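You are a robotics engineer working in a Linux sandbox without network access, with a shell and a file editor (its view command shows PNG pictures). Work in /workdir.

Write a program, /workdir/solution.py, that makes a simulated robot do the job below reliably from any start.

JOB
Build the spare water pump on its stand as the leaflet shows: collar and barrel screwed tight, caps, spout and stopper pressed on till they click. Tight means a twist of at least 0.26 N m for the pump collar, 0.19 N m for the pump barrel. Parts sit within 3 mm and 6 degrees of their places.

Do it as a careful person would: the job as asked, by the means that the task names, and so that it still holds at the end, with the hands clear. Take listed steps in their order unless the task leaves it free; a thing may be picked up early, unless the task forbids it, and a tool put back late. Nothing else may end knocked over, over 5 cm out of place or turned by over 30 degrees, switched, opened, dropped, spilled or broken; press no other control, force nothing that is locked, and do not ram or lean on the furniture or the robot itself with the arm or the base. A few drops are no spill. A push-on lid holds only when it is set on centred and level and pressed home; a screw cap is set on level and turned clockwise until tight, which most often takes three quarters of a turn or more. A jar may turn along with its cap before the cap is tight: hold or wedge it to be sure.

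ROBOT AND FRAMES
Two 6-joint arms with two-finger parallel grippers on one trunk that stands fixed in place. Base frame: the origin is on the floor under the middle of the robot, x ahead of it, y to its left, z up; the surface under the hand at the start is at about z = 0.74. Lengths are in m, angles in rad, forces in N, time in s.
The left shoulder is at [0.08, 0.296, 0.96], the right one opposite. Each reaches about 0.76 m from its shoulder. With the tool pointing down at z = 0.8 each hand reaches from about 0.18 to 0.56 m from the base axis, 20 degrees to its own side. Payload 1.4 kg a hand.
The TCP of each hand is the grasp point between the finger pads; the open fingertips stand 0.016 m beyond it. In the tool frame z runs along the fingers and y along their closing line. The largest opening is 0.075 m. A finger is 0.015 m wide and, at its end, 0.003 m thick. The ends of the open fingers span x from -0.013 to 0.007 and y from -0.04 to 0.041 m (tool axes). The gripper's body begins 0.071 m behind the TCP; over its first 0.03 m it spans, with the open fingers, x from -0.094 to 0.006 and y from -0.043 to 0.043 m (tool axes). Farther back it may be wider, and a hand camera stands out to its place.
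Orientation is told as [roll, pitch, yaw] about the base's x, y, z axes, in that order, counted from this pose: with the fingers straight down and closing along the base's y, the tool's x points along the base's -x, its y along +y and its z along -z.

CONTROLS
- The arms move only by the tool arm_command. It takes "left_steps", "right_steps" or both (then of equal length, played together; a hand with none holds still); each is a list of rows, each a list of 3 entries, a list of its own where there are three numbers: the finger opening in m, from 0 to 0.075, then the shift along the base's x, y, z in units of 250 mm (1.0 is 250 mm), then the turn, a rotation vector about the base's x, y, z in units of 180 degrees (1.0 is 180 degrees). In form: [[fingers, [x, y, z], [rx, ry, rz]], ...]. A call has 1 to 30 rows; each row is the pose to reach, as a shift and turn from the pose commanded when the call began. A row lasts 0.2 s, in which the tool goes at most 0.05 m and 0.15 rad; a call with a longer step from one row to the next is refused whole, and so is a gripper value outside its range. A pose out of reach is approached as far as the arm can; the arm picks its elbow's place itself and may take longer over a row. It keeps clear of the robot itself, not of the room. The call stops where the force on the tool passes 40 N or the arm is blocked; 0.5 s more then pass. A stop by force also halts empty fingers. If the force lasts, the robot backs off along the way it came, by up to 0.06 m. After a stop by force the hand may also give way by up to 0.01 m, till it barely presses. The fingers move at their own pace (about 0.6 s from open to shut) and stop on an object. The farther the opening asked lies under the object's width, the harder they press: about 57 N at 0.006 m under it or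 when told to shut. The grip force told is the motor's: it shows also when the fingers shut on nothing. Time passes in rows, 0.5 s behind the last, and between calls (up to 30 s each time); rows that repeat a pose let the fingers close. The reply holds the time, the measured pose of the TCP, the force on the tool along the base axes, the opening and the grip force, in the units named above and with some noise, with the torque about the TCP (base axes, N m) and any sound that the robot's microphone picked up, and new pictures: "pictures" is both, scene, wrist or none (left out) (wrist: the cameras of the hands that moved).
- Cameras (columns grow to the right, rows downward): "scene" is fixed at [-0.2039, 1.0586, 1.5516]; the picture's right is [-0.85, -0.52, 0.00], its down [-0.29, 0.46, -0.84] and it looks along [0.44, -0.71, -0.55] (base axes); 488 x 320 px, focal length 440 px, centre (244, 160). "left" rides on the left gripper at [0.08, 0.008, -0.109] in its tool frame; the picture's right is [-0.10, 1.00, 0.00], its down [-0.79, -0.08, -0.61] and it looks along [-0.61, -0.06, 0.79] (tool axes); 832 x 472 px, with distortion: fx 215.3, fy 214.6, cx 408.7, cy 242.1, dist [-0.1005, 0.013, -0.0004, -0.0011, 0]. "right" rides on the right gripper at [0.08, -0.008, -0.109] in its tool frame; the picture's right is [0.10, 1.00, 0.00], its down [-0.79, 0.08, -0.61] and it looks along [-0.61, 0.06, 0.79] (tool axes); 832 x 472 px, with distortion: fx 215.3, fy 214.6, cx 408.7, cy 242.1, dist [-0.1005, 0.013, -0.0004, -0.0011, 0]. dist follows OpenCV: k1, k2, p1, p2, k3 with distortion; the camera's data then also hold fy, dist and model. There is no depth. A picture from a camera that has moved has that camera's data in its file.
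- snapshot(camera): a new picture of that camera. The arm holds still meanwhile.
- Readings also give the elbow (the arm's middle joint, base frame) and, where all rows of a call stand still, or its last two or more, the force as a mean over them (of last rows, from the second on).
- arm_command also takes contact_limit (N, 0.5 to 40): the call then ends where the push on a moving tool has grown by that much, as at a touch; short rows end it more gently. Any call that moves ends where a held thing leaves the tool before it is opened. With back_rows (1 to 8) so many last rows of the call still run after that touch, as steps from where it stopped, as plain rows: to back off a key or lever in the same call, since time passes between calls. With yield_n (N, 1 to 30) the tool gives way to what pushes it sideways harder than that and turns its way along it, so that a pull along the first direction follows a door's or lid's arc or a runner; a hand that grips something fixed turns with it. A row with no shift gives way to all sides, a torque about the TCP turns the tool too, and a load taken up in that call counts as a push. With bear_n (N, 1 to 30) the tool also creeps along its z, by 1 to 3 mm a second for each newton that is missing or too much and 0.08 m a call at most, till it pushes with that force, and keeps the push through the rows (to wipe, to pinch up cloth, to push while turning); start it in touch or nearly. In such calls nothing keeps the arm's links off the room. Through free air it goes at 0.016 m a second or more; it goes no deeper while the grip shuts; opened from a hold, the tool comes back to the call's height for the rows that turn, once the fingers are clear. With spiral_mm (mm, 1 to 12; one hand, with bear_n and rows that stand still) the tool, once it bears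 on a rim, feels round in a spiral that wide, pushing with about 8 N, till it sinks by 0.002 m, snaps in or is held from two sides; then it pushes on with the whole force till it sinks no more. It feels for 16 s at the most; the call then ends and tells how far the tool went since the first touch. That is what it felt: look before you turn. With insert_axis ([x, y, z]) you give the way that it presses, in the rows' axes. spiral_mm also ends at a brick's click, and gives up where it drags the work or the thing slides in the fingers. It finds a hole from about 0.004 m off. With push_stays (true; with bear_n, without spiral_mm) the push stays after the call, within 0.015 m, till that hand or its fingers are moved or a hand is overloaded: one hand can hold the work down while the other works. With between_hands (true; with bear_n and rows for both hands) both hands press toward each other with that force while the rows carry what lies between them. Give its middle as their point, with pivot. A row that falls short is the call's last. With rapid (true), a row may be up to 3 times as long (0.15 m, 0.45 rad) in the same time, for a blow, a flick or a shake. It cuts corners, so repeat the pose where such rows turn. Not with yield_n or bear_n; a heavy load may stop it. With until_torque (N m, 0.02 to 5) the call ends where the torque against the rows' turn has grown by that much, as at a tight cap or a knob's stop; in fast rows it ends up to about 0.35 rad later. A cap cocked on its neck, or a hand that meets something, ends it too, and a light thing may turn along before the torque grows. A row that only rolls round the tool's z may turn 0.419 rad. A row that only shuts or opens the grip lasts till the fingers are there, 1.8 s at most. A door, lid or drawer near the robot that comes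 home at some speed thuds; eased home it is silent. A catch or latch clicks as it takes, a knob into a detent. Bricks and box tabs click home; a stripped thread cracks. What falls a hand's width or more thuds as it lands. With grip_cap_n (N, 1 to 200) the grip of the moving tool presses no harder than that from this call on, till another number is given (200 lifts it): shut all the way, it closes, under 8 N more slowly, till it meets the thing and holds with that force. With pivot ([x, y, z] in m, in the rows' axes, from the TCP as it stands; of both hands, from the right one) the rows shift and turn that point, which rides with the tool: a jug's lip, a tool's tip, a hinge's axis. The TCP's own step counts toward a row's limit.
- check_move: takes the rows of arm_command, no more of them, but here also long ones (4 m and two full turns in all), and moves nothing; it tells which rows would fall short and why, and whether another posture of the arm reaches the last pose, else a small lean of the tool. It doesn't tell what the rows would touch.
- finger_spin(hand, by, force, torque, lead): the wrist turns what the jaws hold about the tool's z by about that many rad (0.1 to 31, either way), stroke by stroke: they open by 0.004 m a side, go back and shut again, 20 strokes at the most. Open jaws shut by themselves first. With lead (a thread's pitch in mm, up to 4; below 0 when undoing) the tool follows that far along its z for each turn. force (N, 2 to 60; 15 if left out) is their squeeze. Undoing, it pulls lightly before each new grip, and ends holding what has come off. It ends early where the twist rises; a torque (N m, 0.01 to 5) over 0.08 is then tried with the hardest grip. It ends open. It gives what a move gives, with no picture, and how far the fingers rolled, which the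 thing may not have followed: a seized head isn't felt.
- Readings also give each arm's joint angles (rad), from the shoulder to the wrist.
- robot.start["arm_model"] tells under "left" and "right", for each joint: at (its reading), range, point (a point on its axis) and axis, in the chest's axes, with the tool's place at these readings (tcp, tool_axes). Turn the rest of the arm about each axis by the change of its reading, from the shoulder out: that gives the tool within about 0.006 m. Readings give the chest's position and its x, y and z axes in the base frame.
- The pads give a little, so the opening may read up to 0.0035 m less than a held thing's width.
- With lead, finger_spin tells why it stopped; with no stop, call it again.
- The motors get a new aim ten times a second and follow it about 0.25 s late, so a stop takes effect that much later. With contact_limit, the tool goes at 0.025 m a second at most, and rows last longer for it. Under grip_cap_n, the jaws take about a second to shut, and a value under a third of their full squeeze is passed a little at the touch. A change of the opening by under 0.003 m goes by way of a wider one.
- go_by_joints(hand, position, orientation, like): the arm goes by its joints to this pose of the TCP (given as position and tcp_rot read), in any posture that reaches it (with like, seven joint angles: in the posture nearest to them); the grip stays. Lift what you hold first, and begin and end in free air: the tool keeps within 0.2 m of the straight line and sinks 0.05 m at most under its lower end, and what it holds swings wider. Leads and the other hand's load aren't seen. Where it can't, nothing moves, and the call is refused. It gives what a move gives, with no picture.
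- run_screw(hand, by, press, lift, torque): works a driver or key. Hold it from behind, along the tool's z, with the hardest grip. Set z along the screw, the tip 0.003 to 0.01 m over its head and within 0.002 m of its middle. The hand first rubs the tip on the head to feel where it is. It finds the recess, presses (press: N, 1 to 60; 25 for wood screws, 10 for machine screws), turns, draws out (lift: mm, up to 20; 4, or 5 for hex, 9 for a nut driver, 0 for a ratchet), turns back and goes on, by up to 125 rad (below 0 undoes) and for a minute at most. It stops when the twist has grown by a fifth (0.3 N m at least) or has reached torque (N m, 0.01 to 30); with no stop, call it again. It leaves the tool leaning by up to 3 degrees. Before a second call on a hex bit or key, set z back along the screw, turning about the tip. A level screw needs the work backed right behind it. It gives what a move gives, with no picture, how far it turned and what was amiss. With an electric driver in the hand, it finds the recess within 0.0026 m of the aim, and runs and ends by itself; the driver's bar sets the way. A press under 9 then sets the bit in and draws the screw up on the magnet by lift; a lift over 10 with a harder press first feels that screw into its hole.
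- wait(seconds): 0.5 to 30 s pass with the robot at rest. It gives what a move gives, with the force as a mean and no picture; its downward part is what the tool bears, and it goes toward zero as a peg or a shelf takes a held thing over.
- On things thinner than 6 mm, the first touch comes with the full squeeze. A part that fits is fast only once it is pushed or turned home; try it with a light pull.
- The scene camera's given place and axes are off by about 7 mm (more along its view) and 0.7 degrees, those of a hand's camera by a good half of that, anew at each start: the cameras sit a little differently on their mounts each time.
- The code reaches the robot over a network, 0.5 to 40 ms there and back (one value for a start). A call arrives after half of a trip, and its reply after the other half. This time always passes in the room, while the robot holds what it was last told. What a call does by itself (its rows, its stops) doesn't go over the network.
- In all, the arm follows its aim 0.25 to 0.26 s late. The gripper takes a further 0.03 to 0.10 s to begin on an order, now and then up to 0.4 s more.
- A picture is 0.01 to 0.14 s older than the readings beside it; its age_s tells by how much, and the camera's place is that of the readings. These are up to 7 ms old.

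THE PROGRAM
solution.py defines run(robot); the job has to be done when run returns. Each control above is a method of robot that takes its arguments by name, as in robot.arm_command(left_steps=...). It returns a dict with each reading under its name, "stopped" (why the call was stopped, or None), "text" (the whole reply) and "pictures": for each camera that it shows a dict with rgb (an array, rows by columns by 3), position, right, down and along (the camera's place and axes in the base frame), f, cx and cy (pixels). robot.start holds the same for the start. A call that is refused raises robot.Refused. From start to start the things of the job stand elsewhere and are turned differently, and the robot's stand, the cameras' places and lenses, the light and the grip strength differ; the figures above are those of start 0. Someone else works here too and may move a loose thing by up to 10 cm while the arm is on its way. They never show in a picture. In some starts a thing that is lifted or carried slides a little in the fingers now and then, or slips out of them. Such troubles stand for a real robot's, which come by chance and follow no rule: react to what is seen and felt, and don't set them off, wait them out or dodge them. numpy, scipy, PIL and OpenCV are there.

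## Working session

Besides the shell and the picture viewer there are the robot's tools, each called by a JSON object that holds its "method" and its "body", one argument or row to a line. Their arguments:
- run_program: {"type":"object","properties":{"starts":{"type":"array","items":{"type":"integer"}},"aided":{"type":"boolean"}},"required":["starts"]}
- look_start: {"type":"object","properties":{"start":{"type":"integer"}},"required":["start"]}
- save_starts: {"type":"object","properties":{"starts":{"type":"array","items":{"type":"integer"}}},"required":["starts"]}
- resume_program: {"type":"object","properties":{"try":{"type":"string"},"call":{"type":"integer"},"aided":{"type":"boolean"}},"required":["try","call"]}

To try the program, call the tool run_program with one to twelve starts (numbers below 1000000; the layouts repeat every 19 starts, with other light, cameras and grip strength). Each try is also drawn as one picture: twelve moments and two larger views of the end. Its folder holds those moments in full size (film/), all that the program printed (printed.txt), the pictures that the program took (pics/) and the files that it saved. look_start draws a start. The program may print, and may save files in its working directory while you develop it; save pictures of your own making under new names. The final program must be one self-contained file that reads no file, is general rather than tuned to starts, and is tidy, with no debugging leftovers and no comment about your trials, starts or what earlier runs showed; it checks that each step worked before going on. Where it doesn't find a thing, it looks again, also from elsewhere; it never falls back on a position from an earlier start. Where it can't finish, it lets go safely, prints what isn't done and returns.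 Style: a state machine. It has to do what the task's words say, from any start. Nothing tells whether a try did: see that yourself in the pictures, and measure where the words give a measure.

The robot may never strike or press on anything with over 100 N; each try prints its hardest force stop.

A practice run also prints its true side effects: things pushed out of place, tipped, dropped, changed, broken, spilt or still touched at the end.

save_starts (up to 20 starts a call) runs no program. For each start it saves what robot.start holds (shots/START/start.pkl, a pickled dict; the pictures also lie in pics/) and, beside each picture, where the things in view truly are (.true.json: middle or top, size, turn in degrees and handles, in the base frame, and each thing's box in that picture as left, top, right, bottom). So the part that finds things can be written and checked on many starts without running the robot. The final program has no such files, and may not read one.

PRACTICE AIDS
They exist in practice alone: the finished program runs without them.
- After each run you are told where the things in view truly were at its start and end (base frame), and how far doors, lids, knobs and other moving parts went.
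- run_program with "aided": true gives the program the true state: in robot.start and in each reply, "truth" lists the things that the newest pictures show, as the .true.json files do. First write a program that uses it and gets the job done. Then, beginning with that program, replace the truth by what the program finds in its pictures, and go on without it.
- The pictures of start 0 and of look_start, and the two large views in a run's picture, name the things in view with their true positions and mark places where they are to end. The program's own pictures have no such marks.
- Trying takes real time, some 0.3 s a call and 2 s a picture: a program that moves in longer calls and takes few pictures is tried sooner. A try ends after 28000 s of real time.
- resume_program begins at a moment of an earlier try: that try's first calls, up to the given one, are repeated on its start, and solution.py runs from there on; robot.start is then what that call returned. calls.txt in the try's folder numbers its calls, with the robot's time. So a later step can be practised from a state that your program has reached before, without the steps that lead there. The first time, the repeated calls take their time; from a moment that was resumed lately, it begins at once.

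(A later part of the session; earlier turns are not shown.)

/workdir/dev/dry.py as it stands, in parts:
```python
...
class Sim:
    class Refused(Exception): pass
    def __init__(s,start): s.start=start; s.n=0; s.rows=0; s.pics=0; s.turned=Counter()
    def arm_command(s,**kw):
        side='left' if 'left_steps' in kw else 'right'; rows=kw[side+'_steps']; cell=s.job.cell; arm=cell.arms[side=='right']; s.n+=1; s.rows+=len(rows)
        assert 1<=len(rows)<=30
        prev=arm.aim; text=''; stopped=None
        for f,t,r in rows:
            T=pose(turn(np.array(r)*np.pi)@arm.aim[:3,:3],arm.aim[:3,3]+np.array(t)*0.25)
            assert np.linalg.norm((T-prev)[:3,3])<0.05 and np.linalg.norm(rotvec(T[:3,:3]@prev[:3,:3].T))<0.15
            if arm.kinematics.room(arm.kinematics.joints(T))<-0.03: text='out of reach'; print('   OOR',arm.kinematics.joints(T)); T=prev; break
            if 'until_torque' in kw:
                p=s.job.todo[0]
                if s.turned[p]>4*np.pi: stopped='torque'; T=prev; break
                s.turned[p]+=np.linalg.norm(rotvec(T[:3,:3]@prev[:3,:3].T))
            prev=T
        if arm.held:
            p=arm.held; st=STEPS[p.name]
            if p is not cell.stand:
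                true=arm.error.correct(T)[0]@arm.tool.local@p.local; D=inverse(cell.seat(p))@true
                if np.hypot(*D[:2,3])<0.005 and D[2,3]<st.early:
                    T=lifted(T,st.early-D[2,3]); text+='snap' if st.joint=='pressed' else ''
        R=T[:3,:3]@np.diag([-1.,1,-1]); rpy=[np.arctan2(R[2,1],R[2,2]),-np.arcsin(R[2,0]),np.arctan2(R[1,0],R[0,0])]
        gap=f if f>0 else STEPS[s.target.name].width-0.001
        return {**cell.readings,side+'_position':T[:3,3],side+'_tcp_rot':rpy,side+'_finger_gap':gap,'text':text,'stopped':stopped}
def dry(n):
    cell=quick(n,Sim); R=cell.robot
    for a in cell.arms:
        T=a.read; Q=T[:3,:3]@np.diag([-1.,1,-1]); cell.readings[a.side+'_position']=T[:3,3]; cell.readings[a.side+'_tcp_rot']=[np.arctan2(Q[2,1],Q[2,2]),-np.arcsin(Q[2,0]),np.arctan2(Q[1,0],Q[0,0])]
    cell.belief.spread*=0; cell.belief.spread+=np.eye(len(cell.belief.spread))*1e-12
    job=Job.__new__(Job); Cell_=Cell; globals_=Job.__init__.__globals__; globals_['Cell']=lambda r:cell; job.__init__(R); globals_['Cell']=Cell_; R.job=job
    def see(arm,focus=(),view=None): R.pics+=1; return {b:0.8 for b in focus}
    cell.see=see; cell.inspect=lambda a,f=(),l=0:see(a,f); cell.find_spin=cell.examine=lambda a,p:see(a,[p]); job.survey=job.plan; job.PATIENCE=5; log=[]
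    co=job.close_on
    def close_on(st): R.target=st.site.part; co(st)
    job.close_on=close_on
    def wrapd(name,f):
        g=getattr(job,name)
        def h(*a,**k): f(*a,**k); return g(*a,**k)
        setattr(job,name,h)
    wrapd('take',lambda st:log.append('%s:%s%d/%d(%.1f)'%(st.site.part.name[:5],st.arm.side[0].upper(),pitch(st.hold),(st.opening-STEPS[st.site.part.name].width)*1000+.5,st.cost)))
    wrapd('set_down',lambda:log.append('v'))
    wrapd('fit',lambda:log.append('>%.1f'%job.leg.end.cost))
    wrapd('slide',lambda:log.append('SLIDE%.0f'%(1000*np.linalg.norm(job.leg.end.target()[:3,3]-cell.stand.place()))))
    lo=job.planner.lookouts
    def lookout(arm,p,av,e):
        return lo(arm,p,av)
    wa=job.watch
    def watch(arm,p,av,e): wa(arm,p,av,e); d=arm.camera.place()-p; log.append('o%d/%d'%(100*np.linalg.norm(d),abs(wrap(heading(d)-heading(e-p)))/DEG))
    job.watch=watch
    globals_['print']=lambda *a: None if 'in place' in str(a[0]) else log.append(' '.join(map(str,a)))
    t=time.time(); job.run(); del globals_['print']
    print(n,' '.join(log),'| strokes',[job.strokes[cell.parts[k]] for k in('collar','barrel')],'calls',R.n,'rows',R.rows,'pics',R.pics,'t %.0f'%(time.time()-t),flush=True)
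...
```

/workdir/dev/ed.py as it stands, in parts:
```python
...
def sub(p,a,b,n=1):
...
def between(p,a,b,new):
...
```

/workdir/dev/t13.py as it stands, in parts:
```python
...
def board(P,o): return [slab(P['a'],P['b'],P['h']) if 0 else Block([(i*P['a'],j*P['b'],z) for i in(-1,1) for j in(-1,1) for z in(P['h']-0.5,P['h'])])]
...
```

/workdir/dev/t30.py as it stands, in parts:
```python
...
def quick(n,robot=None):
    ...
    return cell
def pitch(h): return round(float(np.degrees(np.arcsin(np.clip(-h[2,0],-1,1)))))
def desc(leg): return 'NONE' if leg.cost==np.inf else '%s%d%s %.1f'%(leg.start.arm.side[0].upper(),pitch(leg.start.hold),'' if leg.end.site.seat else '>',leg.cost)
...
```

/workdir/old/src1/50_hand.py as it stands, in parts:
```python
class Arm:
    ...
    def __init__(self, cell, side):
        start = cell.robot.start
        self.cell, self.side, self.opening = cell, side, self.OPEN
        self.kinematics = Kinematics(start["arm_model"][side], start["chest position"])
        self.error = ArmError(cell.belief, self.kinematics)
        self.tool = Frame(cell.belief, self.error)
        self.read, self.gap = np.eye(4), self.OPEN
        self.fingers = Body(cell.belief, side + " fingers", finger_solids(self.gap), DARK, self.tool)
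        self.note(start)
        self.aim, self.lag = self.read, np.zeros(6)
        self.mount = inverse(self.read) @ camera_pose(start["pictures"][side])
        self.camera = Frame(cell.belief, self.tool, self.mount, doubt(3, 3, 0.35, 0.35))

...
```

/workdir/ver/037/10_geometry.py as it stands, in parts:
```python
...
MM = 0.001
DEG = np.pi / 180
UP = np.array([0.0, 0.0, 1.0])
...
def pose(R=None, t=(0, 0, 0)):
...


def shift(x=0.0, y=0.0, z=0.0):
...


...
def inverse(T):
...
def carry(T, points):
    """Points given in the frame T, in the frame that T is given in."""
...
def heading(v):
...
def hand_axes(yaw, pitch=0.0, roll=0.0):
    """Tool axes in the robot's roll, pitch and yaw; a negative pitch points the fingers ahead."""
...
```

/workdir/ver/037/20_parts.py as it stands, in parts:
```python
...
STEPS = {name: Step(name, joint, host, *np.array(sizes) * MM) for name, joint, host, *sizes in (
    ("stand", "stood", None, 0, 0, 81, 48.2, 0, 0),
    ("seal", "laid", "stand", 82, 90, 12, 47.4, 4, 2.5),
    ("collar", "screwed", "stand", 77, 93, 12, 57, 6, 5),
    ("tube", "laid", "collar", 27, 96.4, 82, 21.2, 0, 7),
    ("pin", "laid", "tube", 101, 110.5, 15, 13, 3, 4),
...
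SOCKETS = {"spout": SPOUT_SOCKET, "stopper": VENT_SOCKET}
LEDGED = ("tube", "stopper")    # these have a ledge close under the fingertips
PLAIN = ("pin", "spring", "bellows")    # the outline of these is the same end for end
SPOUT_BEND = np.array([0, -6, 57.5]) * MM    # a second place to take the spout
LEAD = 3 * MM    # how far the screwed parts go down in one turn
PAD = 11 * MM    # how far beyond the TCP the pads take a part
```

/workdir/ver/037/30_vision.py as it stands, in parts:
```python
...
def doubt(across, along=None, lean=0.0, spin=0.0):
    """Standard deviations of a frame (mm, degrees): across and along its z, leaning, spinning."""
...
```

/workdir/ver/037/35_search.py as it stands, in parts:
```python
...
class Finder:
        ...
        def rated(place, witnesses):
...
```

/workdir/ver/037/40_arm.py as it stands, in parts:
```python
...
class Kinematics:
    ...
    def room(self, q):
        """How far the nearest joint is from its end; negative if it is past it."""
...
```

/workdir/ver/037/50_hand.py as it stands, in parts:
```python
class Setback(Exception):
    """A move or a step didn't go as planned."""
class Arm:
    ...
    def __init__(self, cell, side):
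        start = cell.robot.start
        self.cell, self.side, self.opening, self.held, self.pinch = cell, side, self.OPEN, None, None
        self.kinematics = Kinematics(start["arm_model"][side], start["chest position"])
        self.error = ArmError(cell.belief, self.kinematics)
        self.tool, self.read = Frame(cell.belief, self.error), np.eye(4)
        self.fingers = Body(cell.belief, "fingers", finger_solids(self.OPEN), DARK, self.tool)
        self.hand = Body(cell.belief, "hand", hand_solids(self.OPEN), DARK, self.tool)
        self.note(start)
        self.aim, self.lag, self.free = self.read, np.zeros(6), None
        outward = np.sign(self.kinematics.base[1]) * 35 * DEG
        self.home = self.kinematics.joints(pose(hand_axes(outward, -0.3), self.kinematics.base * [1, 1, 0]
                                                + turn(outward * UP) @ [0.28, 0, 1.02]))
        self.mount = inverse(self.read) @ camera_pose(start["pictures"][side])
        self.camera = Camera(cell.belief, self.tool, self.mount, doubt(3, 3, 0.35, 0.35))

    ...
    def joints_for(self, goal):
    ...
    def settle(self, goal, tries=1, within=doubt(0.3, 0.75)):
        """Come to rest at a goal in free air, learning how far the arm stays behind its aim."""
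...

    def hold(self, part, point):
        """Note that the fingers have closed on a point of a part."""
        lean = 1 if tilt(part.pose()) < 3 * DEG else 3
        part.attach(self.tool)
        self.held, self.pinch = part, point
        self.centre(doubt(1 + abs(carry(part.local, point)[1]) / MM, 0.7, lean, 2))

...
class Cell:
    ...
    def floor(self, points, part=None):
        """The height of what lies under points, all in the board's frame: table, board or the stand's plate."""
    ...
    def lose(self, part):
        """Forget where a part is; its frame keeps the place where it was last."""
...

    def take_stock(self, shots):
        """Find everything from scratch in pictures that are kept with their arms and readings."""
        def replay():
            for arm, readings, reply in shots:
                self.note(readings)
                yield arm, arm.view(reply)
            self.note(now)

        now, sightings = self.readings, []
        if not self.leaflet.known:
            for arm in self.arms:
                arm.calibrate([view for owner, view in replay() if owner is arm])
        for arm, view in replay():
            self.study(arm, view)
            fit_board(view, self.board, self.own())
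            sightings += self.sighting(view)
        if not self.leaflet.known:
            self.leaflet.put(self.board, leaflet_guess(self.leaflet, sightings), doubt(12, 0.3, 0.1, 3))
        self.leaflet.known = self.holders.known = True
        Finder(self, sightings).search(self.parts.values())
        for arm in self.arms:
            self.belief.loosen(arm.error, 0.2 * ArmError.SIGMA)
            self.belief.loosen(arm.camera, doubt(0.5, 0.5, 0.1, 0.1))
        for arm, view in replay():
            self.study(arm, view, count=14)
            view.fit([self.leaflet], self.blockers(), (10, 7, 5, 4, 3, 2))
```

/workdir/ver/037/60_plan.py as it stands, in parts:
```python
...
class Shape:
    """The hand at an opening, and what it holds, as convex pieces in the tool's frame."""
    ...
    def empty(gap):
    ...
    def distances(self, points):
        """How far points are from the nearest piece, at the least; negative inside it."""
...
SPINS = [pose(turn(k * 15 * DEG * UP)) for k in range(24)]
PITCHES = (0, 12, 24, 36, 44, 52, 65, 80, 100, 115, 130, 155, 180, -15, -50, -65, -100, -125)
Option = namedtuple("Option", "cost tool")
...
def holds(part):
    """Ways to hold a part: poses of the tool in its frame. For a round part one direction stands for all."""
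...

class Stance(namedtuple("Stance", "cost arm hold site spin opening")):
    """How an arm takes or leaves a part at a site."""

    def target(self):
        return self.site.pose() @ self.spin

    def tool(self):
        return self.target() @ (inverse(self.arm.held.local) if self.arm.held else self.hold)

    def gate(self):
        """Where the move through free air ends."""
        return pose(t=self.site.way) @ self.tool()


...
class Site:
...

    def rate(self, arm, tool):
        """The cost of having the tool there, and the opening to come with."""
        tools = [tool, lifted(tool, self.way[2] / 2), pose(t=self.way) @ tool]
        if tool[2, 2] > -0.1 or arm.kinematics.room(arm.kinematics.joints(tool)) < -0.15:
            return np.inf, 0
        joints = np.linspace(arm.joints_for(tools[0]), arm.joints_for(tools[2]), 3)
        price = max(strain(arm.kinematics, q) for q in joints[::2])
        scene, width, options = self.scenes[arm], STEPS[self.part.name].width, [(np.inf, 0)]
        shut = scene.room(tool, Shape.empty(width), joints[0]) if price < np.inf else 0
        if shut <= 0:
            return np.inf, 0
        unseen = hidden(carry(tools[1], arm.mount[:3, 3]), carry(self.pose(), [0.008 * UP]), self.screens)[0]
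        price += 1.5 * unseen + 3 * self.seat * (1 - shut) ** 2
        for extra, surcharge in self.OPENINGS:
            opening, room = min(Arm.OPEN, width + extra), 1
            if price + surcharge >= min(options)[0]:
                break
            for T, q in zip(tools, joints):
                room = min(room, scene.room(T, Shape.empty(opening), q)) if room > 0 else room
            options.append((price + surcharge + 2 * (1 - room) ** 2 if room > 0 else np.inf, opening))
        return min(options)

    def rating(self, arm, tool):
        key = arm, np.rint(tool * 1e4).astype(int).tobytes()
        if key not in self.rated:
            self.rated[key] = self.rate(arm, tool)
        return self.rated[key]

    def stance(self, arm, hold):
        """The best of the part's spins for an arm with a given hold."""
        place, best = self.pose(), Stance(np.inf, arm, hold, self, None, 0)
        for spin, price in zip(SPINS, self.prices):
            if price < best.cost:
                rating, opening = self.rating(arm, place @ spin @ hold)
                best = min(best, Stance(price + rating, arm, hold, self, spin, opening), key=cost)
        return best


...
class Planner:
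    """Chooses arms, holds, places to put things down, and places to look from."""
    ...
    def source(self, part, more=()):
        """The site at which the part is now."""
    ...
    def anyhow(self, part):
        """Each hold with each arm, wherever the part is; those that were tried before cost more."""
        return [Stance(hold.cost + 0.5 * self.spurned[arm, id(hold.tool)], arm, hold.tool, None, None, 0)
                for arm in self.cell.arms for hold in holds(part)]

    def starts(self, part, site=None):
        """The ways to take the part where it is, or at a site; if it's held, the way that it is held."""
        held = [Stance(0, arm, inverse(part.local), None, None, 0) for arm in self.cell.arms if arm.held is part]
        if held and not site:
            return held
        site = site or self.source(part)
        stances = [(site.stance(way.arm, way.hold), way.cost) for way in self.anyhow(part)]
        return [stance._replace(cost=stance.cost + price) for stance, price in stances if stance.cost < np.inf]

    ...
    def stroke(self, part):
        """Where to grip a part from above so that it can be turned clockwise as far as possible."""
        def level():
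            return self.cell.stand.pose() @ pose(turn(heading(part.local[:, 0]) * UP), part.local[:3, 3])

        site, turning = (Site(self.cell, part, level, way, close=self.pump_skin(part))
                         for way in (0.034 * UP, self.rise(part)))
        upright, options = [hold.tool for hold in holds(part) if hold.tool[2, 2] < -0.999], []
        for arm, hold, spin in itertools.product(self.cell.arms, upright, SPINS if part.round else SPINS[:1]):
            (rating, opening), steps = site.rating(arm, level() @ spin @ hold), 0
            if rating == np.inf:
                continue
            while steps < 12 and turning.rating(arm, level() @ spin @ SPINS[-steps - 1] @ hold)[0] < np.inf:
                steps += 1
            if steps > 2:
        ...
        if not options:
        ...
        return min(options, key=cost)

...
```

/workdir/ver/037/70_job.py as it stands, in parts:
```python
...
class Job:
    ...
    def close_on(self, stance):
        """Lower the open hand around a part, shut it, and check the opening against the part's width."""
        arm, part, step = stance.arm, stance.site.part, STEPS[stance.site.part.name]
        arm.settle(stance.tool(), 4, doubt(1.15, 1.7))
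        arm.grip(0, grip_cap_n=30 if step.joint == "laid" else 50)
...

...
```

```bash
cd /workdir/dev; tail -3 /tmp/a.txt /tmp/b.txt; cat > t86.py <<'E'
from t30 import *
cell=quick(1); P=Planner(cell)
print({k:(len(holds(p)),sorted({pitch(h.tool) for h in holds(p)})) for k,p in cell.parts.items()})
c=cell.parts['collar']
for pt in sorted({pitch(h.tool) for h in holds(c)}):
    print(pt,sorted(round(heading(h.tool[:,1])/DEG) for h in holds(c) if pitch(h.tool)==pt))
print(cell.arms[0].kinematics.__dict__.keys())
E
python t86.py; sed -n '/^class Kinematics/,/^class ArmError/p' ../src/40_arm.py; sed -n '/^class Part/,/^class /p' ../src/*.py | head -70; cat lab.py | head -40
```

```text
{'stand': (304, [-65, -50, -15, 0, 12, 24, 36, 44, 52, 65, 80]), 'seal': (20, [-80, -65, -55, -50, -15, 0, 12, 24, 25, 36, 44, 50, 52, 65, 80]), 'collar': (270, [-80, -65, -55, -50, -15, 0, 12, 24, 25, 36, 44, 50, 52, 65, 80]), 'tube': (12, [-65, -50, -15, 0, 12, 24, 36, 44, 52, 65, 80]), 'pin': (25, [-80, -65, -55, -50, -15, 0, 12, 24, 25, 36, 44, 50, 52, 65, 80]), 'valve cap': (25, [-80, -65, -55, -50, -15, 0, 12, 24, 25, 36, 44, 50, 52, 65, 80]), 'spring': (25, [-80, -65, -55, -50, -15, 0, 12, 24, 25, 36, 44, 50, 52, 65, 80]), 'bellows': (25, [-80, -65, -55, -50, -15, 0, 12, 24, 25, 36, 44, 50, 52, 65, 80]), 'plunger': (14, [-65, -50, -15, 0, 12, 24, 36, 44, 50, 52, 65, 80]), 'barrel': (25, [-80, -65, -55, -50, -15, 0, 12, 24, 25, 36, 44, 50, 52, 65, 80]), 'push cap': (25, [-80, -65, -55, -50, -15, 0, 12, 24, 25, 36, 44, 50, 52, 65, 80]), 'spout': (116, [-80, -65, -55, -50, -15, 0, 12, 24, 25, 36, 44, 50, 52, 65, 80]), 'stopper': (25, [-80, -65, -55, -50, -15, 0, 12, 24, 25, 36, 44, 50, 52, 65, 80])}
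-80 [-165, -165, -150, -150, -30, -30, -15, -15, 0, 0, 15, 15, 30, 30, 150, 150, 165, 165, 180, 180]
-65 [-165, -150, -30, -15, 0, 15, 30, 150, 165, 180]
-55 [-165, -165, -150, -150, -135, -45, -30, -30, -15, -15, 0, 0, 15, 15, 30, 30, 45, 135, 150, 150, 165, 165, 180, 180]
-50 [-165, -150, -30, -15, 0, 15, 30, 150, 165, 180]
-15 [-165, -150, -30, -15, 0, 15, 30, 150, 165, 180]
0 [-165, -165, -165, -150, -150, -150, -135, -135, -60, -45, -45, -30, -30, -30, -15, -15, -15, 0, 0, 0, 15, 15, 15, 30, 30, 30, 45, 45, 60, 135, 135, 150, 150, 150, 165, 165, 165, 180, 180, 180]
12 [-165, -150, -30, -15, 0, 15, 30, 150, 165, 180]
24 [-165, -150, -135, -45, -30, -15, 0, 15, 30, 45, 135, 150, 165, 180]
25 [-165, -165, -150, -150, -45, -30, -30, -15, -15, 0, 0, 15, 15, 30, 30, 45, 150, 150, 165, 165, 180, 180]
36 [-165, -150, -30, -15, 0, 15, 30, 150, 165, 180]
44 [-165, -150, -30, -15, 0, 15, 30, 150, 165, 180]
50 [-165, -165, -150, -150, -30, -30, -15, -15, 0, 0, 15, 15, 30, 30, 150, 150, 165, 165, 180, 180]
52 [-165, -150, -30, -15, 0, 15, 30, 150, 165, 180]
65 [-165, -165, -165, -150, -150, -150, -30, -30, -30, -15, -15, -15, 0, 0, 0, 15, 15, 15, 30, 30, 30, 150, 150, 150, 165, 165, 165, 180, 180, 180]
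80 [-165, -165, -165, -150, -150, -150, -30, -30, -30, -15, -15, -15, 0, 0, 0, 15, 15, 15, 30, 30, 30, 150, 150, 150, 165, 165, 165, 180, 180, 180]
dict_keys(['sign', 'base', 'low', 'high'])
class Kinematics:
    """Closed-form kinematics of one arm. Joints: base, shoulder, elbow, wrist pitch, wrist yaw, roll."""

    UPPER, FORE, CRANK, WRIST, HAND, OFFSET = 0.264, 0.2523, 0.2402, 0.0741, 0.166, 0.044

    def __init__(self, model, chest):
        self.sign = -model["axis"][0][2]
        self.base = np.array([*model["point"][0][:2], model["point"][1][2]]) + chest
        self.low, self.high = np.delete(np.array(model["range"]), 2, 0).T
        self.low[2] = self.CRANK + 0.3

    def plane(self, base_angle):
        a = -self.sign * base_angle
        out, side = np.array([np.cos(a), np.sin(a), 0]), np.array([-np.sin(a), np.cos(a), 0])
        return side, lambda lean: np.sin(lean) * out + np.cos(lean) * UP

    def chain(self, q):
        """A point on each joint's axis, the axes, and the pose of the tool."""
        side, way = self.plane(q[0])
        shoulder = self.base + 0.02 * way(np.pi / 2)
        elbow = shoulder + self.UPPER * way(q[1])
        wrist = elbow + self.FORE * way(q[1] + q[2] - self.CRANK)
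        lean, yaw = q[1] + q[2] + q[3], self.sign * (q[4] - np.pi / 2)
        knuckle = wrist + self.WRIST * way(lean)
        z = way(lean) * np.cos(yaw) + side * np.sin(yaw)
        x = turn(-self.sign * q[5] * z) @ way(lean + np.pi / 2)
        tool = pose(np.column_stack([x, np.cross(z, x), z]), knuckle + self.HAND * z + self.OFFSET * x)
        axes = [-self.sign * UP, side, side, side, -self.sign * way(lean + np.pi / 2), -self.sign * z]
        return np.array([self.base, shoulder, elbow, wrist, knuckle, knuckle]), np.array(axes), tool

    def forward(self, q):
        return self.chain(q)[2]

    def links(self, q, first):
        """Points along the arm from one joint to the last, and in the motor that stands out from the wrist."""
        points, axes, _ = self.chain(q)
        motor = points[4] + 0.06 * self.sign * axes[4] + 0.1 * (points[3] - points[4])
        return np.vstack([np.linspace(a, b, 7) for a, b in zip(points[first:4], points[first + 1:])] + [motor])

    def joints(self, T):
        """Joint angles for a pose of the tool; beyond its reach the elbow bends the wrong way."""
        x, z = T[:3, 0], T[:3, 2]
        knuckle = T[:3, 3] - self.HAND * z - self.OFFSET * x - self.base
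        base = -self.sign * heading(knuckle)
        side, way = self.plane(base)
        lean = np.arctan2(z @ way(np.pi / 2), z[2]) % (2 * np.pi)
        wrist = knuckle - self.WRIST * way(lean)
        out, up = wrist @ way(np.pi / 2) - 0.02, wrist[2]
        cosine = max((out ** 2 + up ** 2 - self.UPPER ** 2 - self.FORE ** 2) / (2 * self.UPPER * self.FORE), -1)
        bend = np.arccos(cosine) if cosine < 1 else 4 * (1 - cosine)
        shoulder = np.arctan2(out, up) - np.arctan2(self.FORE * np.sin(bend), self.UPPER + self.FORE * np.cos(bend))
        front = way(lean + np.pi / 2)
        return np.array([base, shoulder, bend + self.CRANK, lean - shoulder - bend - self.CRANK,
                         np.pi / 2 + self.sign * np.arcsin(np.clip(z @ side, -1, 1)),
                         -self.sign * np.arctan2(x @ np.cross(z, front), x @ front)])

    def room(self, q):
        """How far the nearest joint is from its end; negative if it is past it."""
        return min((q - self.low).min(), (self.high - q).min())

    def within_reach(self, T):
        q = self.joints(T)
        return T if self.room(q) > 0.005 else self.forward(np.clip(q, self.low + 0.005, self.high - 0.005))


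class ArmError:
class Part(Body):
    """A body that is handled.

    `rests` are its stable poses, the upright one first; `misses` are the places where it was looked for in vain."""

    def __init__(self, belief, name, parent):
        super().__init__(belief, name, *SHAPES[name], parent, *RAGGED.get(name, ()))
        self.round, self.misses = len(self.solids) == 1, []
        self.core = self.skin if name == "spout" else self.solids[0].skin(5 * MM)
        self.radius = self.core[self.core[:, 2] < self.core[:, 2].min() + MM, 0].max()
        self.rests = [np.eye(4)]
        if name != "stand":
            self.find_rests()

    def find_rests(self):
        """Add a pose for each clearly different face of the hull that the part's middle stands firmly over."""
        centre, planes = self.core.mean(0), ConvexHull(self.core).equations
        heights = -(planes[:, :3] @ centre + planes[:, 3])
        stable = ((centre + planes[:, :3] * heights[:, None]) @ planes[:, :3].T + planes[:, 3]).max(1) < 1e-6
        stable &= heights < 0.95 * np.linalg.norm(self.core - centre, axis=1).max()
        for *down, offset in planes[stable][heights[stable].argsort()]:
            down = np.array(down if self.name == "spout" else [np.hypot(*down[:2]), 0, down[2]])
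            if all(down @ rest[2, :3] > -0.8 for rest in self.rests):
                rest = pose(turn(swing(down + [1e-6, 0, 0], -UP)), (0, 0, -offset))
                self.rests.append(pose(t=-carry(rest, self.middle) * [1, 1, 0]) @ rest)

    def put(self, parent, local, sigma):
        """As for any frame, but with the doubts told along the parent's axes."""
        super().put(parent, local, np.sqrt(sigma.reshape(2, 3) ** 2 @ local[:3, :3] ** 2).ravel())


# ---------------------------------------------------------------- pictures

SHIFTS = grid(*[np.linspace(-0.024, 0.024, 33)] * 2)


def camera_pose(picture):
    u, _, v = np.linalg.svd(np.column_stack([picture[key] for key in ("right", "down", "along")]))
    return pose(u @ v, picture["position"])


def sample(image, pixels):
    pixels = pixels.astype(np.float32)
    return np.float32(cv2.remap(image, pixels[..., 0], pixels[..., 1], cv2.INTER_CUBIC,
                                borderMode=cv2.BORDER_REPLICATE))


def hidden(eye, points, bodies):
    """Which points lie behind any of the bodies; the camera's own housing hides nothing."""
    length, way = np.linalg.norm(eye - points, axis=1) - 0.045, unit(eye - points)
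    behind = np.zeros(len(points), bool)
    for body in bodies:
        T = body.pose()
        offset = carry(T, body.middle) - points
        nearest = np.clip((offset * way).sum(1), 0, length)[:, None] * way
        near = (np.linalg.norm(offset - nearest, axis=1) < body.size) & ~behind
        if near.any():
            start, ray = carry(inverse(T), points[near]), way[near] @ T[:3, :3]
            behind[near] = np.min([solid.hit(start, ray) for solid in body.solids], axis=0) < length[near]
    return behind


class Outline:
import glob,pickle,sys,time
for _f in sorted(glob.glob('/workdir/src/*.py')): exec(compile(open(_f).read(),_f,'exec'))
np.set_printoptions(precision=4,suppress=True,linewidth=200)
NAMES={'pump stand':'stand','neck seal':'seal','dip tube':'tube','valve pin':'pin','coil spring':'spring','pump bellows':'bellows','pump plunger':'plunger','pump collar':'collar','valve cap':'valve cap','pump barrel':'barrel','push cap':'push cap','vent stopper':'stopper','pump board':'board','pump spout':'spout'}
def true_poses(truth):
    OFF={'collar':shift(0,0.0016,0),'spout':shift(0,0.0343,0)}
    return {NAMES[t['name']]:pose(turn([0,0,t['yaw']*DEG]),[*t['centre'][:2],t['foot_top_z'][0]])@OFF.get(NAMES[t['name']],np.eye(4)) for t in truth if t['name'] in NAMES}
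class Fake:
    def __init__(s,start): s.start=start
def load_start(n): return pickle.load(open(f'/workdir/shots/{n}/start.pkl','rb'))
def draw(view,bodies,others=None,scale=3,gain=1.5,box=None):
    im=np.clip(view.image*float(gain),0,255).astype(np.uint8)
    O=[view.outline(b,others or bodies) for b in bodies]
    if box is None: box=(0,0,im.shape[1],im.shape[0])
    x0,y0,x1,y1=map(int,box)
    im=cv2.warpAffine(im,np.array([[scale,0,(0.5-x0)*scale-0.5],[0,scale,(0.5-y0)*scale-0.5]],float),(int((x1-x0)*scale),int((y1-y0)*scale)),flags=cv2.INTER_CUBIC)
    for o in O:
        for p in o.pixels:
            q=((p-[x0,y0]+0.5)*scale-0.5)
            cv2.circle(im,(int(q[0]*16),int(q[1]*16)),12,(255,0,255),-1,cv2.LINE_AA,4)
    return im
def crop(view,body,bodies,size=300,half=None,gain=1.5):
    c=carry(body.pose(),body.middle);p=view.pixels(c);half=int(half or 1.15*body.size*view.focal[0]/np.linalg.norm(c-view.camera.place())+4)
    p=np.rint(p)
    return cv2.resize(draw(view,bodies,scale=size/2/half,box=(p[0]-half,p[1]-half,p[0]+half,p[1]+half),gain=gain),(size,size))
def sheet(ims,n,path='/workdir/v/a.png'):
    ims=list(ims)
    while len(ims)%n: ims.append(ims[0]*0)
    cv2.imwrite(path,np.vstack([np.hstack(ims[i:i+n]) for i in range(0,len(ims),n)])[...,::-1])
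def see(cell,A,bodies=None):
    v=A.look(); B=[b for b in cell.parts.values() if b.known]
    vis=[b for b in sorted(bodies or B,key=lambda b:-b.size) if v.covers(b.place()) and (bodies or v.pixels(b.place())[1]<215)]
    ok=[b for b in vis if v.locate(b,B)]
    v.agreed=v.fit(ok,B) if ok else {}
    return v
def aided(robot):
    cell=Cell(robot); TP=true_poses(robot.start['truth'])
    for n,b in cell.parts.items():
        if n in TP: b.put(None,TP[n],doubt(0.4,0.3,0.05,0.5)); b.known=True
    B=[b for b in cell.parts.values() if b.known]tail: option used in invalid context -- 3
```

```bash
cd /workdir/dev; cat /tmp/a.txt | tail -n 2; cat > t87.py <<'E'
from t30 import *
def probe(n,name,xy,pitches=(-35,-25,-15,-8,0,12),ups=(0,2,4)):
    cell=quick(n); P=Planner(cell)
    for k,p in cell.parts.items(): p.known=k in('stand','spout',name)
    p=cell.parts[name]; L=carry(inverse(cell.board.pose()),np.r_[xy,0.749]); L[2]=cell.floor(L[None])[0]
    p.local=pose(t=L); site=P.source(p); st=STEPS[name]
    for pt in pitches:
        row=[]
        for up in ups:
            tool=pose(t=(st.grip+up*MM)*UP)@pose(hand_axes(0,-pt*DEG))@shift(z=-PAD)
            best=min((site.stance(a,tool) for a in cell.arms),key=cost)
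            rooms=[]
            for a in cell.arms:
                for s in SPINS:
                    T=p.pose()@s@tool; q=a.joints_for(T)
                    if a.kinematics.room(q)>0.04: rooms.append((site.scenes[a].room(T,Shape.empty(st.width),q),round(heading(-T[:,0])/DEG)))
            row.append('%.1f (n%d room %s)'%(best.cost,len(rooms),'%.2f@%d'%max(rooms) if rooms else '-'))
        print(name,xy,pt,row)
probe(1,'push cap',(0.197,-0.13)); probe(13,'push cap',(0.203,-0.204)); probe(2,'tube',(0.183,-0.002)); probe(10,'seal',(0.197,0.285))
E
python t87.py
```

```text
7 pin -> collar [0.459 0.088] local [0.061 0.134] reach 0.45 [0.1 0.4 inf 1.7 0.4 0.1]
{'seal': (np.float64(0.0), 26), 'collar': (np.float64(3.5), 26), 'tube': (np.float64(1.0), 26), 'pin': (np.float64(0.0), 26), 'valve cap': (np.float64(0.0), 26), 'spring': (np.float64(0.0), 26), 'bellows': (np.float64(0.0), 17), 'plunger': (np.float64(0.0), 17), 'barrel': (np.float64(0.0), 17), 'push cap': (np.float64(1.0), 17), 'stopper': (np.float64(0.0), 17)}
push cap (0.197, -0.13) -35 ['inf (n27 room 0.58@-60)', 'inf (n27 room 0.66@-60)', 'inf (n27 room 0.65@-60)']
push cap (0.197, -0.13) -25 ['2.0 (n26 room 0.55@-45)', '1.8 (n26 room 0.51@-30)', '1.5 (n26 room 0.58@-30)']
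push cap (0.197, -0.13) -15 ['2.0 (n27 room 0.51@-30)', '1.9 (n27 room 0.59@-30)', '2.1 (n27 room 0.66@-30)']
push cap (0.197, -0.13) -8 ['inf (n34 room 0.20@-30)', 'inf (n34 room 0.14@-30)', 'inf (n34 room -0.02@-30)']
push cap (0.197, -0.13) 0 ['inf (n32 room -0.53@0)', 'inf (n32 room -0.36@0)', 'inf (n32 room -0.20@0)']
push cap (0.197, -0.13) 12 ['inf (n32 room -1.59@0)', 'inf (n32 room -1.47@0)', 'inf (n32 room -1.35@0)']
push cap (0.203, -0.204) -35 ['inf (n23 room -0.05@-60)', 'inf (n23 room 0.06@-60)', 'inf (n23 room 0.19@-60)']
push cap (0.203, -0.204) -25 ['inf (n23 room 0.15@-60)', 'inf (n23 room 0.24@-60)', 'inf (n23 room 0.30@-60)']
push cap (0.203, -0.204) -15 ['inf (n23 room -0.22@60)', 'inf (n23 room -0.22@60)', 'inf (n23 room -0.25@-45)']
push cap (0.203, -0.204) -8 ['inf (n22 room -0.27@-45)', 'inf (n22 room -0.22@-45)', 'inf (n22 room -0.22@-45)']
push cap (0.203, -0.204) 0 ['inf (n22 room -0.54@0)', 'inf (n22 room -0.40@0)', 'inf (n22 room -0.27@0)']
push cap (0.203, -0.204) 12 ['inf (n31 room -1.42@90)', 'inf (n31 room -1.42@90)', 'inf (n31 room -1.34@180)']
tube (0.183, -0.002) -35 ['inf (n25 room 0.54@-1)', 'inf (n25 room 0.66@-1)', 'inf (n25 room 0.79@-1)']
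tube (0.183, -0.002) -25 ['inf (n35 room 0.77@-1)', 'inf (n34 room 0.70@-1)', 'inf (n34 room 0.64@-1)']
tube (0.183, -0.002) -15 ['inf (n35 room 0.50@-1)', 'inf (n35 room 0.45@-1)', 'inf (n35 room 0.41@-1)']
tube (0.183, -0.002) -8 ['inf (n33 room 0.26@-1)', 'inf (n33 room 0.24@-1)', 'inf (n33 room 0.22@-1)']
tube (0.183, -0.002) 0 ['inf (n32 room -0.04@-1)', 'inf (n32 room -0.04@-1)', 'inf (n32 room -0.04@-1)']
tube (0.183, -0.002) 12 ['inf (n32 room -0.52@-1)', 'inf (n32 room -0.49@-1)', 'inf (n32 room -0.45@-1)']
seal (0.197, 0.285) -35 ['0.0 (n19 room 1.00@44)', '0.0 (n19 room 1.00@44)', '0.0 (n19 room 1.00@44)']
seal (0.197, 0.285) -25 ['0.0 (n18 room 1.00@14)', '0.0 (n18 room 1.00@14)', '0.0 (n18 room 1.00@14)']
seal (0.197, 0.285) -15 ['inf (n18 room -0.04@44)', 'inf (n18 room -0.09@44)', 'inf (n18 room -0.17@44)']
seal (0.197, 0.285) -8 ['inf (n18 room -0.50@44)', 'inf (n18 room -0.52@44)', 'inf (n18 room -0.54@44)']
seal (0.197, 0.285) 0 ['inf (n18 room -0.67@29)', 'inf (n18 room -0.67@29)', 'inf (n18 room -0.67@29)']
seal (0.197, 0.285) 12 ['inf (n16 room -1.80@-46)', 'inf (n16 room -1.69@29)', 'inf (n16 room -1.57@29)']
```

```bash
cd /workdir/dev; grep -n "\.width\|\.hold\b\|holds(\|SPOUT_BEND\|Option\b" ../src/*.py; cat traced.sh; cat tp.sh; cat fin.py | head -50
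```

```text
../src/20_parts.py:129:SPOUT_BEND = np.array([0, -6, 57.5]) * MM    # a second place to take the spout
../src/50_hand.py:75:        if self.held and self.gap < 0.5 * STEPS[self.held.name].width:
../src/60_plan.py:149:Option = namedtuple("Option", "cost tool")
../src/60_plan.py:153:def holds(part):
../src/60_plan.py:157:    points = [step.grip * UP, by_foot] + [SPOUT_BEND] * (part.name == "spout")
../src/60_plan.py:161:        depth = PAD + 2.5 * MM * (abs(pitch) > 45 and step.width < 0.025)
../src/60_plan.py:166:        if (-0.2 * MM < Shape.empty(step.width).distances(skins[0]).min() < (1.5 if point is by_foot else 5) * MM
../src/60_plan.py:167:                and Shape.empty(step.width + 0.012).distances(np.vstack(skins)).min() > 2.5 * MM):
../src/60_plan.py:168:            found.append(Option(abs(pitch - 5) / 50 + 0.3 * (pitch < 0) + 0.5 * (point is SPOUT_BEND), tool))
../src/60_plan.py:179:        return self.target() @ (inverse(self.arm.held.local) if self.arm.held else self.hold)
../src/60_plan.py:220:        scene, width, options = self.scenes[arm], STEPS[self.part.name].width, [(np.inf, 0)]
../src/60_plan.py:312:                for arm in self.cell.arms for hold in holds(part)]
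../src/60_plan.py:320:        stances = [(site.stance(way.arm, way.hold), way.cost) for way in self.anyhow(part)]
../src/60_plan.py:329:                end = site.stance(start.arm, start.hold)
../src/60_plan.py:441:        upright, options = [hold.tool for hold in holds(part) if hold.tool[2, 2] < -0.999], []
../src/60_plan.py:469:                options.append(Option(price, tool))
../src/60_plan.py:478:                found.append(Option(price + 6 * hidden(eye, around + 0.03 * unit(eye - point), blockers).mean(), tool))
../src/70_job.py:358:        if arm.gap < 0.3 * step.width and part.parent is self.cell.board:
../src/70_job.py:360:        if not -4.5 * MM < arm.gap - step.width < 2 * MM:
../src/70_job.py:366:        self.planner.spurned[stance.arm, id(stance.hold)] += 1
../src/70_job.py:368:        stance.arm.hold(stance.site.part, carry(stance.spin @ stance.hold, PAD * UP))
#!/bin/bash
# self-contained program with the tracing tap appended
cd /workdir; { cat src/*.py; echo; echo "import sys,time,pickle"; grep '^NAMES=' dev/lab.py; tail -n +2 dev/trace_.py; echo "def run(robot): traced(robot)"; } > solution.py
python -c "import solution"; mkdir -p ver/$1; cp src/*.py ver/$1/
#!/bin/bash
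# tp.sh run from to : marks and calls of tap.txt, short
awk -v a=$2 -v b=$3 '/^[0-9]/{n=$1} n>=a&&n<=b' /workdir/runs/$1/tap.txt | sed -e 's/ | $//' -e 's/stops so far: [0-9]*//' -e 's/; the commanded pose is now the measured one//' -e 's/\] \[[-0-9.,]*\] \(0\.0[0-9]*\)/] \1/' | grep -v "camer=" | cut -c1-${4:-170}
from rl import *
Z={'seal':.831,'collar':.826,'tube':.776,'pin':.85,'valve cap':.85,'spring':.846,'bellows':.846,'barrel':.846,'plunger':.879,'push cap':.909,'spout':.847,'stopper':.851}
for run in sorted(glob.glob(f'/workdir/runs/{sys.argv[1]}_*')):
    R=replies(run.split('/')[-1]); last={}; stand=None
    for k,r in enumerate(R[1:],1):
        T={NAMES.get(t['name']):t for t in r[2].get('truth',[]) or []}
        stand=T.get('stand',stand)
        for n,t in T.items():
            if n in Z: last[n]=(k,t,stand)
    s=run[-7:]
    for n,(k,t,st) in last.items():
        dz=round(1000*(t['foot_top_z'][0]-Z[n])); off=np.linalg.norm(np.subtract(t['centre'],st['centre'])[:2])*1000
        if dz or t.get('tilt',0)>1 or (off>1.5 and n not in('collar','spout','stopper')): s+=' [%s@%d dz%d off%.1f t%s]'%(n,k,dz,off,t.get('tilt'))
    snd=[(k,w) for k,r in enumerate(R[1:],1) for w in re.findall(r'snap|pop|thud|crack',str(r[2].get('heard','')))]
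    print(s,' '.join('%s%d'%(w[:2],k) for k,w in snd))
```

```bash
cd /workdir/dev; cat > e38.py <<'E'
from ed import *
between('20','LEDGED = ','LEAD =','''LEDGED = ("tube", "stopper")    # these have a ledge close under the fingertips
PLAIN = ("pin", "spring", "bellows")    # the outline of these is the same end for end
''')
s=open('/workdir/src/20_parts.py').read()
s+='''

class Grip(namedtuple("Grip", "point width ledged angles price")):
    """A place to take a part by, and the directions in degrees in which the hand may point there."""


# The spout's bend; the collar's upper ring, and the wall of that ring together with either socket.
OTHER_GRIPS = {name: [Grip(np.array(point) * MM, width * MM, *rest) for point, width, *rest in grips]
               for name, grips in (("spout", [((0, -6, 57.5), 10.2, False, range(0, 360, 15), 0.5)]),
                                   ("collar", [((0, 0, 28.2), 47.6, True, (-140, -40, 40, 140), 5),
                                               ((0, -32.7, 27.3), 30.6, True, (0, 180), 5),
                                               ((0, 31, 27.3), 27.3, True, (0, 180), 5)]))}
'''
open('/workdir/src/20_parts.py','w').write(s)
between('60','PITCHES =','class Stance','''PITCHES = (0, 12, 24, 36, 44, 52, 65, 80, 100, 115, 130, 155, 180, -15, -27, -50, -65, -100, -125)
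Option = namedtuple("Option", "cost tool")
Hold = namedtuple("Hold", "cost tool width")


@functools.lru_cache(None)
def holds(part):
    """Ways to hold a part: poses of the tool in its frame. For a round part one direction stands for all."""
    step, found = STEPS[part.name], []
    usual = Grip(step.grip * UP, step.width, part.name in LEDGED, [0] if part.round else range(0, 360, 15), 0)
    by_foot = usual._replace(point=(2 * part.middle[2] - step.grip) * UP)
    for grip, pitch in itertools.product([usual, by_foot, *OTHER_GRIPS.get(part.name, ())], PITCHES):
        if grip is by_foot and abs(pitch) < 90:
            continue
        depth = PAD + 2.5 * MM * (abs(pitch) > 45 and grip.width < 0.025)
        higher = 0.07 * MM * min(abs(pitch), 40) * (grip.ledged and abs(pitch) < 60)
        for angle in grip.angles:
            tool = pose(hand_axes(angle * DEG, -pitch * DEG), grip.point + higher * UP) @ shift(z=-depth)
            back = UP if abs(pitch) < 90 else -tool[:3, 2]
            skins = [carry(inverse(tool), part.skin - height * back) for height in (0, 0.01, 0.02, 0.03)]
            if (-0.2 * MM < Shape.empty(grip.width).distances(skins[0]).min() < (1.5 if grip is by_foot else 5) * MM
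                    and Shape.empty(grip.width + 0.012).distances(np.vstack(skins)).min() > 2.5 * MM):
                found.append(Hold(abs(pitch - 5) / 50 + 0.3 * (pitch < 0) + grip.price, tool, grip.width))
    return found


''')
sub('60','if self.arm.held else self.hold)','if self.arm.held else self.hold.tool)')
sub('60','''    def rate(self, arm, tool):
        """The cost of having the tool there, and the opening to come with."""''','''    def rate(self, arm, tool, width):
        """The cost of having the tool there, shut to a width, and the opening to come with."""''')
sub('60','scene, width, options = self.scenes[arm], STEPS[self.part.name].width, [(np.inf, 0)]','scene, options = self.scenes[arm], [(np.inf, 0)]')
sub('60','''    def rating(self, arm, tool):
        key = arm, np.rint(tool * 1e4).astype(int).tobytes()
        if key not in self.rated:
            self.rated[key] = self.rate(arm, tool)
''','''    def rating(self, arm, place, hold):
        """The rate for a hold on the part at a place; each is worked out only once."""
        tool = place @ hold.tool
        key = arm, np.rint(tool * 1e4).astype(int).tobytes()
        if key not in self.rated:
            self.rated[key] = self.rate(arm, tool, hold.width)
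''')
sub('60','self.rating(arm, place @ spin @ hold)','self.rating(arm, place @ spin, hold)')
sub('60','self.spurned[arm, id(hold.tool)], arm, hold.tool, None','self.spurned[arm, id(hold)], arm, hold, None')
sub('60','''        held = [Stance(0, arm, inverse(part.local), None, None, 0) for arm in self.cell.arms if arm.held is part]
''','''        held = [Stance(0, arm, Hold(0, inverse(part.local), arm.width), None, None, 0)
                for arm in self.cell.arms if arm.held is part]
''')
sub('60','''        upright, options = [hold.tool for hold in holds(part) if hold.tool[2, 2] < -0.999], []
''','''        upright, options = [hold for hold in holds(part) if hold.tool[2, 2] < -0.999 and hold.cost < 1], []
''')
sub('60','site.rating(arm, level() @ spin @ hold), 0','site.rating(arm, level() @ spin, hold), 0')
sub('60','level() @ spin @ SPINS[-steps - 1] @ hold)[0]','level() @ spin @ SPINS[-steps - 1], hold)[0]')
sub('50','self.held and self.gap < 0.5 * STEPS[self.held.name].width:','self.held and self.gap < 0.5 * self.width:')
sub('50','''        self.cell, self.side, self.opening, self.held, self.pinch = cell, side, self.OPEN, None, None
''','''        self.cell, self.side, self.opening = cell, side, self.OPEN
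        self.held = self.pinch = self.width = None
''')
sub('50','''    def hold(self, part, point):
        """Note that the fingers have closed on a point of a part."""''','''    def hold(self, part, point, width):
        """Note that the fingers have closed on a point of a part, where it has a width."""''')
sub('50','self.held, self.pinch = part, point','self.held, self.pinch, self.width = part, point, width')
between('70','        arm, part, step = stance.arm, stance.site.part, STEPS[stance.site.part.name]\n        arm.settle(stance.tool(), 4','    def take','''        arm, part, width = stance.arm, stance.site.part, stance.hold.width
        arm.settle(stance.tool(), 4, doubt(1.15, 1.7))
        arm.grip(0, grip_cap_n=30 if STEPS[part.name].joint == "laid" else 50)
        if arm.gap < 0.3 * width and part.parent is self.cell.board:
            self.cell.lose(part)
        if not -4.5 * MM < arm.gap - width < 2 * MM:
            raise Setback(f"the fingers didn't close on the {part.name}")

''')
sub('70','carry(stance.spin @ stance.hold, PAD * UP))','carry(stance.spin @ stance.hold.tool, PAD * UP), stance.hold.width)')
E
python e38.py; grep -n "def hand_axes" -A4 ../src/10_geometry.py
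sed -i 's/def pitch(h): return round(float(np.degrees(np.arcsin(np.clip(-h\[2,0\],-1,1)))))/def pitch(h): h=getattr(h,"tool",h); return round(float(np.degrees(np.arcsin(np.clip(-h[2,0],-1,1)))))/' t30.py
sed -i 's/gap=f if f>0 else STEPS\[s.target.name\].width-0.001/gap=f if f>0 else s.width[side]-0.001/; s/def close_on(st): R.target=st.site.part; co(st)/def close_on(st): R.width[st.arm.side]=st.hold.width; co(st)/; s/s.turned=Counter()/s.turned=Counter(); s.width={}/; s/(st.opening-STEPS\[st.site.part.name\].width)/(st.opening-st.hold.width)/' dry.py
cat > t86.py <<'E'
from t30 import *
cell=quick(1); P=Planner(cell)
print({k:(len(holds(p)),-27 in {pitch(h.tool) for h in holds(p)}) for k,p in cell.parts.items()})
c=cell.parts['collar']
for w in sorted({h.width for h in holds(c)}):
  if w<0.05: print(w,[(pitch(h.tool),round(heading(h.tool[:,1])/DEG-90)) for h in holds(c) if h.width==w])
for g in OTHER_GRIPS['collar']:
    for pt in (-27,-15,0,12,24,36,44,52):
        hi=0.07*MM*min(abs(pt),40)
        tool=pose(hand_axes(g.angles[0]*DEG,-pt*DEG),g.point+hi*UP)@shift(z=-PAD)
        sk=[carry(inverse(tool),c.skin-h*UP) for h in (0,.01,.02,.03)]
        print(g.width,pt,'shut %.1f open %.1f'%(1000*Shape.empty(g.width).distances(sk[0]).min(),1000*Shape.empty(g.width+0.012).distances(np.vstack(sk)).min()))
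E
python t86.py
```

```text
110:def hand_axes(yaw, pitch=0.0, roll=0.0):
111-    """Tool axes in the robot's roll, pitch and yaw; a negative pitch points the fingers ahead."""
112-    return turn([0, 0, yaw]) @ turn([0, pitch, 0]) @ turn([roll, 0, 0]) @ np.diag([-1.0, 1, -1])
113-
114-
{'stand': (328, True), 'seal': (21, True), 'collar': (312, True), 'tube': (13, True), 'pin': (26, True), 'valve cap': (26, True), 'spring': (26, True), 'bellows': (26, True), 'plunger': (15, True), 'barrel': (26, True), 'push cap': (26, True), 'spout': (122, True), 'stopper': (26, True)}
0.0273 [(0, 0), (0, -180), (12, 0), (12, -180), (36, 0), (36, -180), (44, 0), (44, -180)]
0.030600000000000002 [(0, 0), (0, -180), (12, 0), (12, -180), (36, 0), (36, -180), (44, 0), (44, -180)]
0.0476 [(12, -140), (12, -40), (12, 40), (12, -220), (24, -140), (24, -40), (24, 40), (24, -220), (44, -140), (44, -40), (44, 40), (44, -220), (52, -140), (52, -40), (52, 40), (52, -220)]
0.0476 -27 shut -2.2 open -2.1
0.0476 -15 shut -0.9 open -1.2
0.0476 0 shut 0.3 open 1.7
0.0476 12 shut 0.3 open 3.1
0.0476 24 shut 0.3 open 2.8
0.0476 36 shut 0.3 open 2.4
0.0476 44 shut 0.3 open 2.8
0.0476 52 shut 0.3 open 2.8
0.030600000000000002 -27 shut -1.6 open -0.4
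0.030600000000000002 -15 shut -0.1 open 0.9
0.030600000000000002 0 shut 0.3 open 3.0
0.030600000000000002 12 shut 0.3 open 2.9
0.030600000000000002 24 shut 0.3 open 2.3
0.030600000000000002 36 shut 0.3 open 2.6
0.030600000000000002 44 shut 0.3 open 2.8
0.030600000000000002 52 shut 0.3 open 2.4
0.0273 -27 shut -1.7 open -0.4
0.0273 -15 shut -0.2 open 0.9
0.0273 0 shut 0.3 open 3.0
0.0273 12 shut 0.3 open 2.9
0.0273 24 shut 0.2 open 2.3
0.0273 36 shut 0.3 open 2.6
0.0273 44 shut 0.3 open 2.8
0.0273 52 shut 0.3 open 2.4
```

```bash
cd /workdir/dev; sed -i 's/(0, 0, 28.2)/(0, 0, 28.4)/; s/-32.7, 27.3)/-32.7, 27.6)/; s/31, 27.3), 27.3/31, 27.6), 27.3/' ../src/20_parts.py; python t86.py | head -4
(python t85.py 0 1 2 3 4 5 6 7 8 9 > /tmp/a.txt 2>&1 &) ; python t85.py 10 11 12 13 14 15 16 17 18 > /tmp/b.txt 2>&1; sleep 25; cat /tmp/a.txt /tmp/b.txt
```

```text
{'stand': (328, True), 'seal': (21, True), 'collar': (320, True), 'tube': (13, True), 'pin': (26, True), 'valve cap': (26, True), 'spring': (26, True), 'bellows': (26, True), 'plunger': (15, True), 'barrel': (26, True), 'push cap': (26, True), 'spout': (122, True), 'stopper': (26, True)}
0.0273 [(0, 0), (0, -180), (12, 0), (12, -180), (24, 0), (24, -180), (36, 0), (36, -180), (44, 0), (44, -180), (52, 0), (52, -180)]
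0.030600000000000002 [(0, 0), (0, -180), (12, 0), (12, -180), (24, 0), (24, -180), (36, 0), (36, -180), (44, 0), (44, -180), (52, 0), (52, -180)]
0.0476 [(12, -140), (12, -40), (12, 40), (12, -220), (24, -140), (24, -40), (24, 40), (24, -220), (44, -140), (44, -40), (44, 40), (44, -220), (52, -140), (52, -40), (52, 40), (52, -220)]
2 seal -> collar [ 0.183 -0.002] local [ 0.092 -0.134] reach 0.32 [3.  2.6 inf inf inf 2.3]
2 seal -> tube [ 0.183 -0.002] local [ 0.092 -0.134] reach 0.32 [inf]
13 barrel -> push cap [ 0.203 -0.204] local [ 0.245 -0.13 ] reach 0.17 [inf]
{'seal': (np.float64(0.0), 21), 'collar': (np.float64(0.0), 21), 'tube': (np.float64(0.0), 21), 'pin': (np.float64(0.0), 21), 'valve cap': (np.float64(0.0), 21), 'spring': (np.float64(0.0), 21), 'bellows': (np.float64(0.0), 19), 'plunger': (np.float64(0.0), 19), 'barrel': (np.float64(0.0), 19), 'push cap': (np.float64(1.0), 19), 'stopper': (np.float64(0.0), 19)}
```

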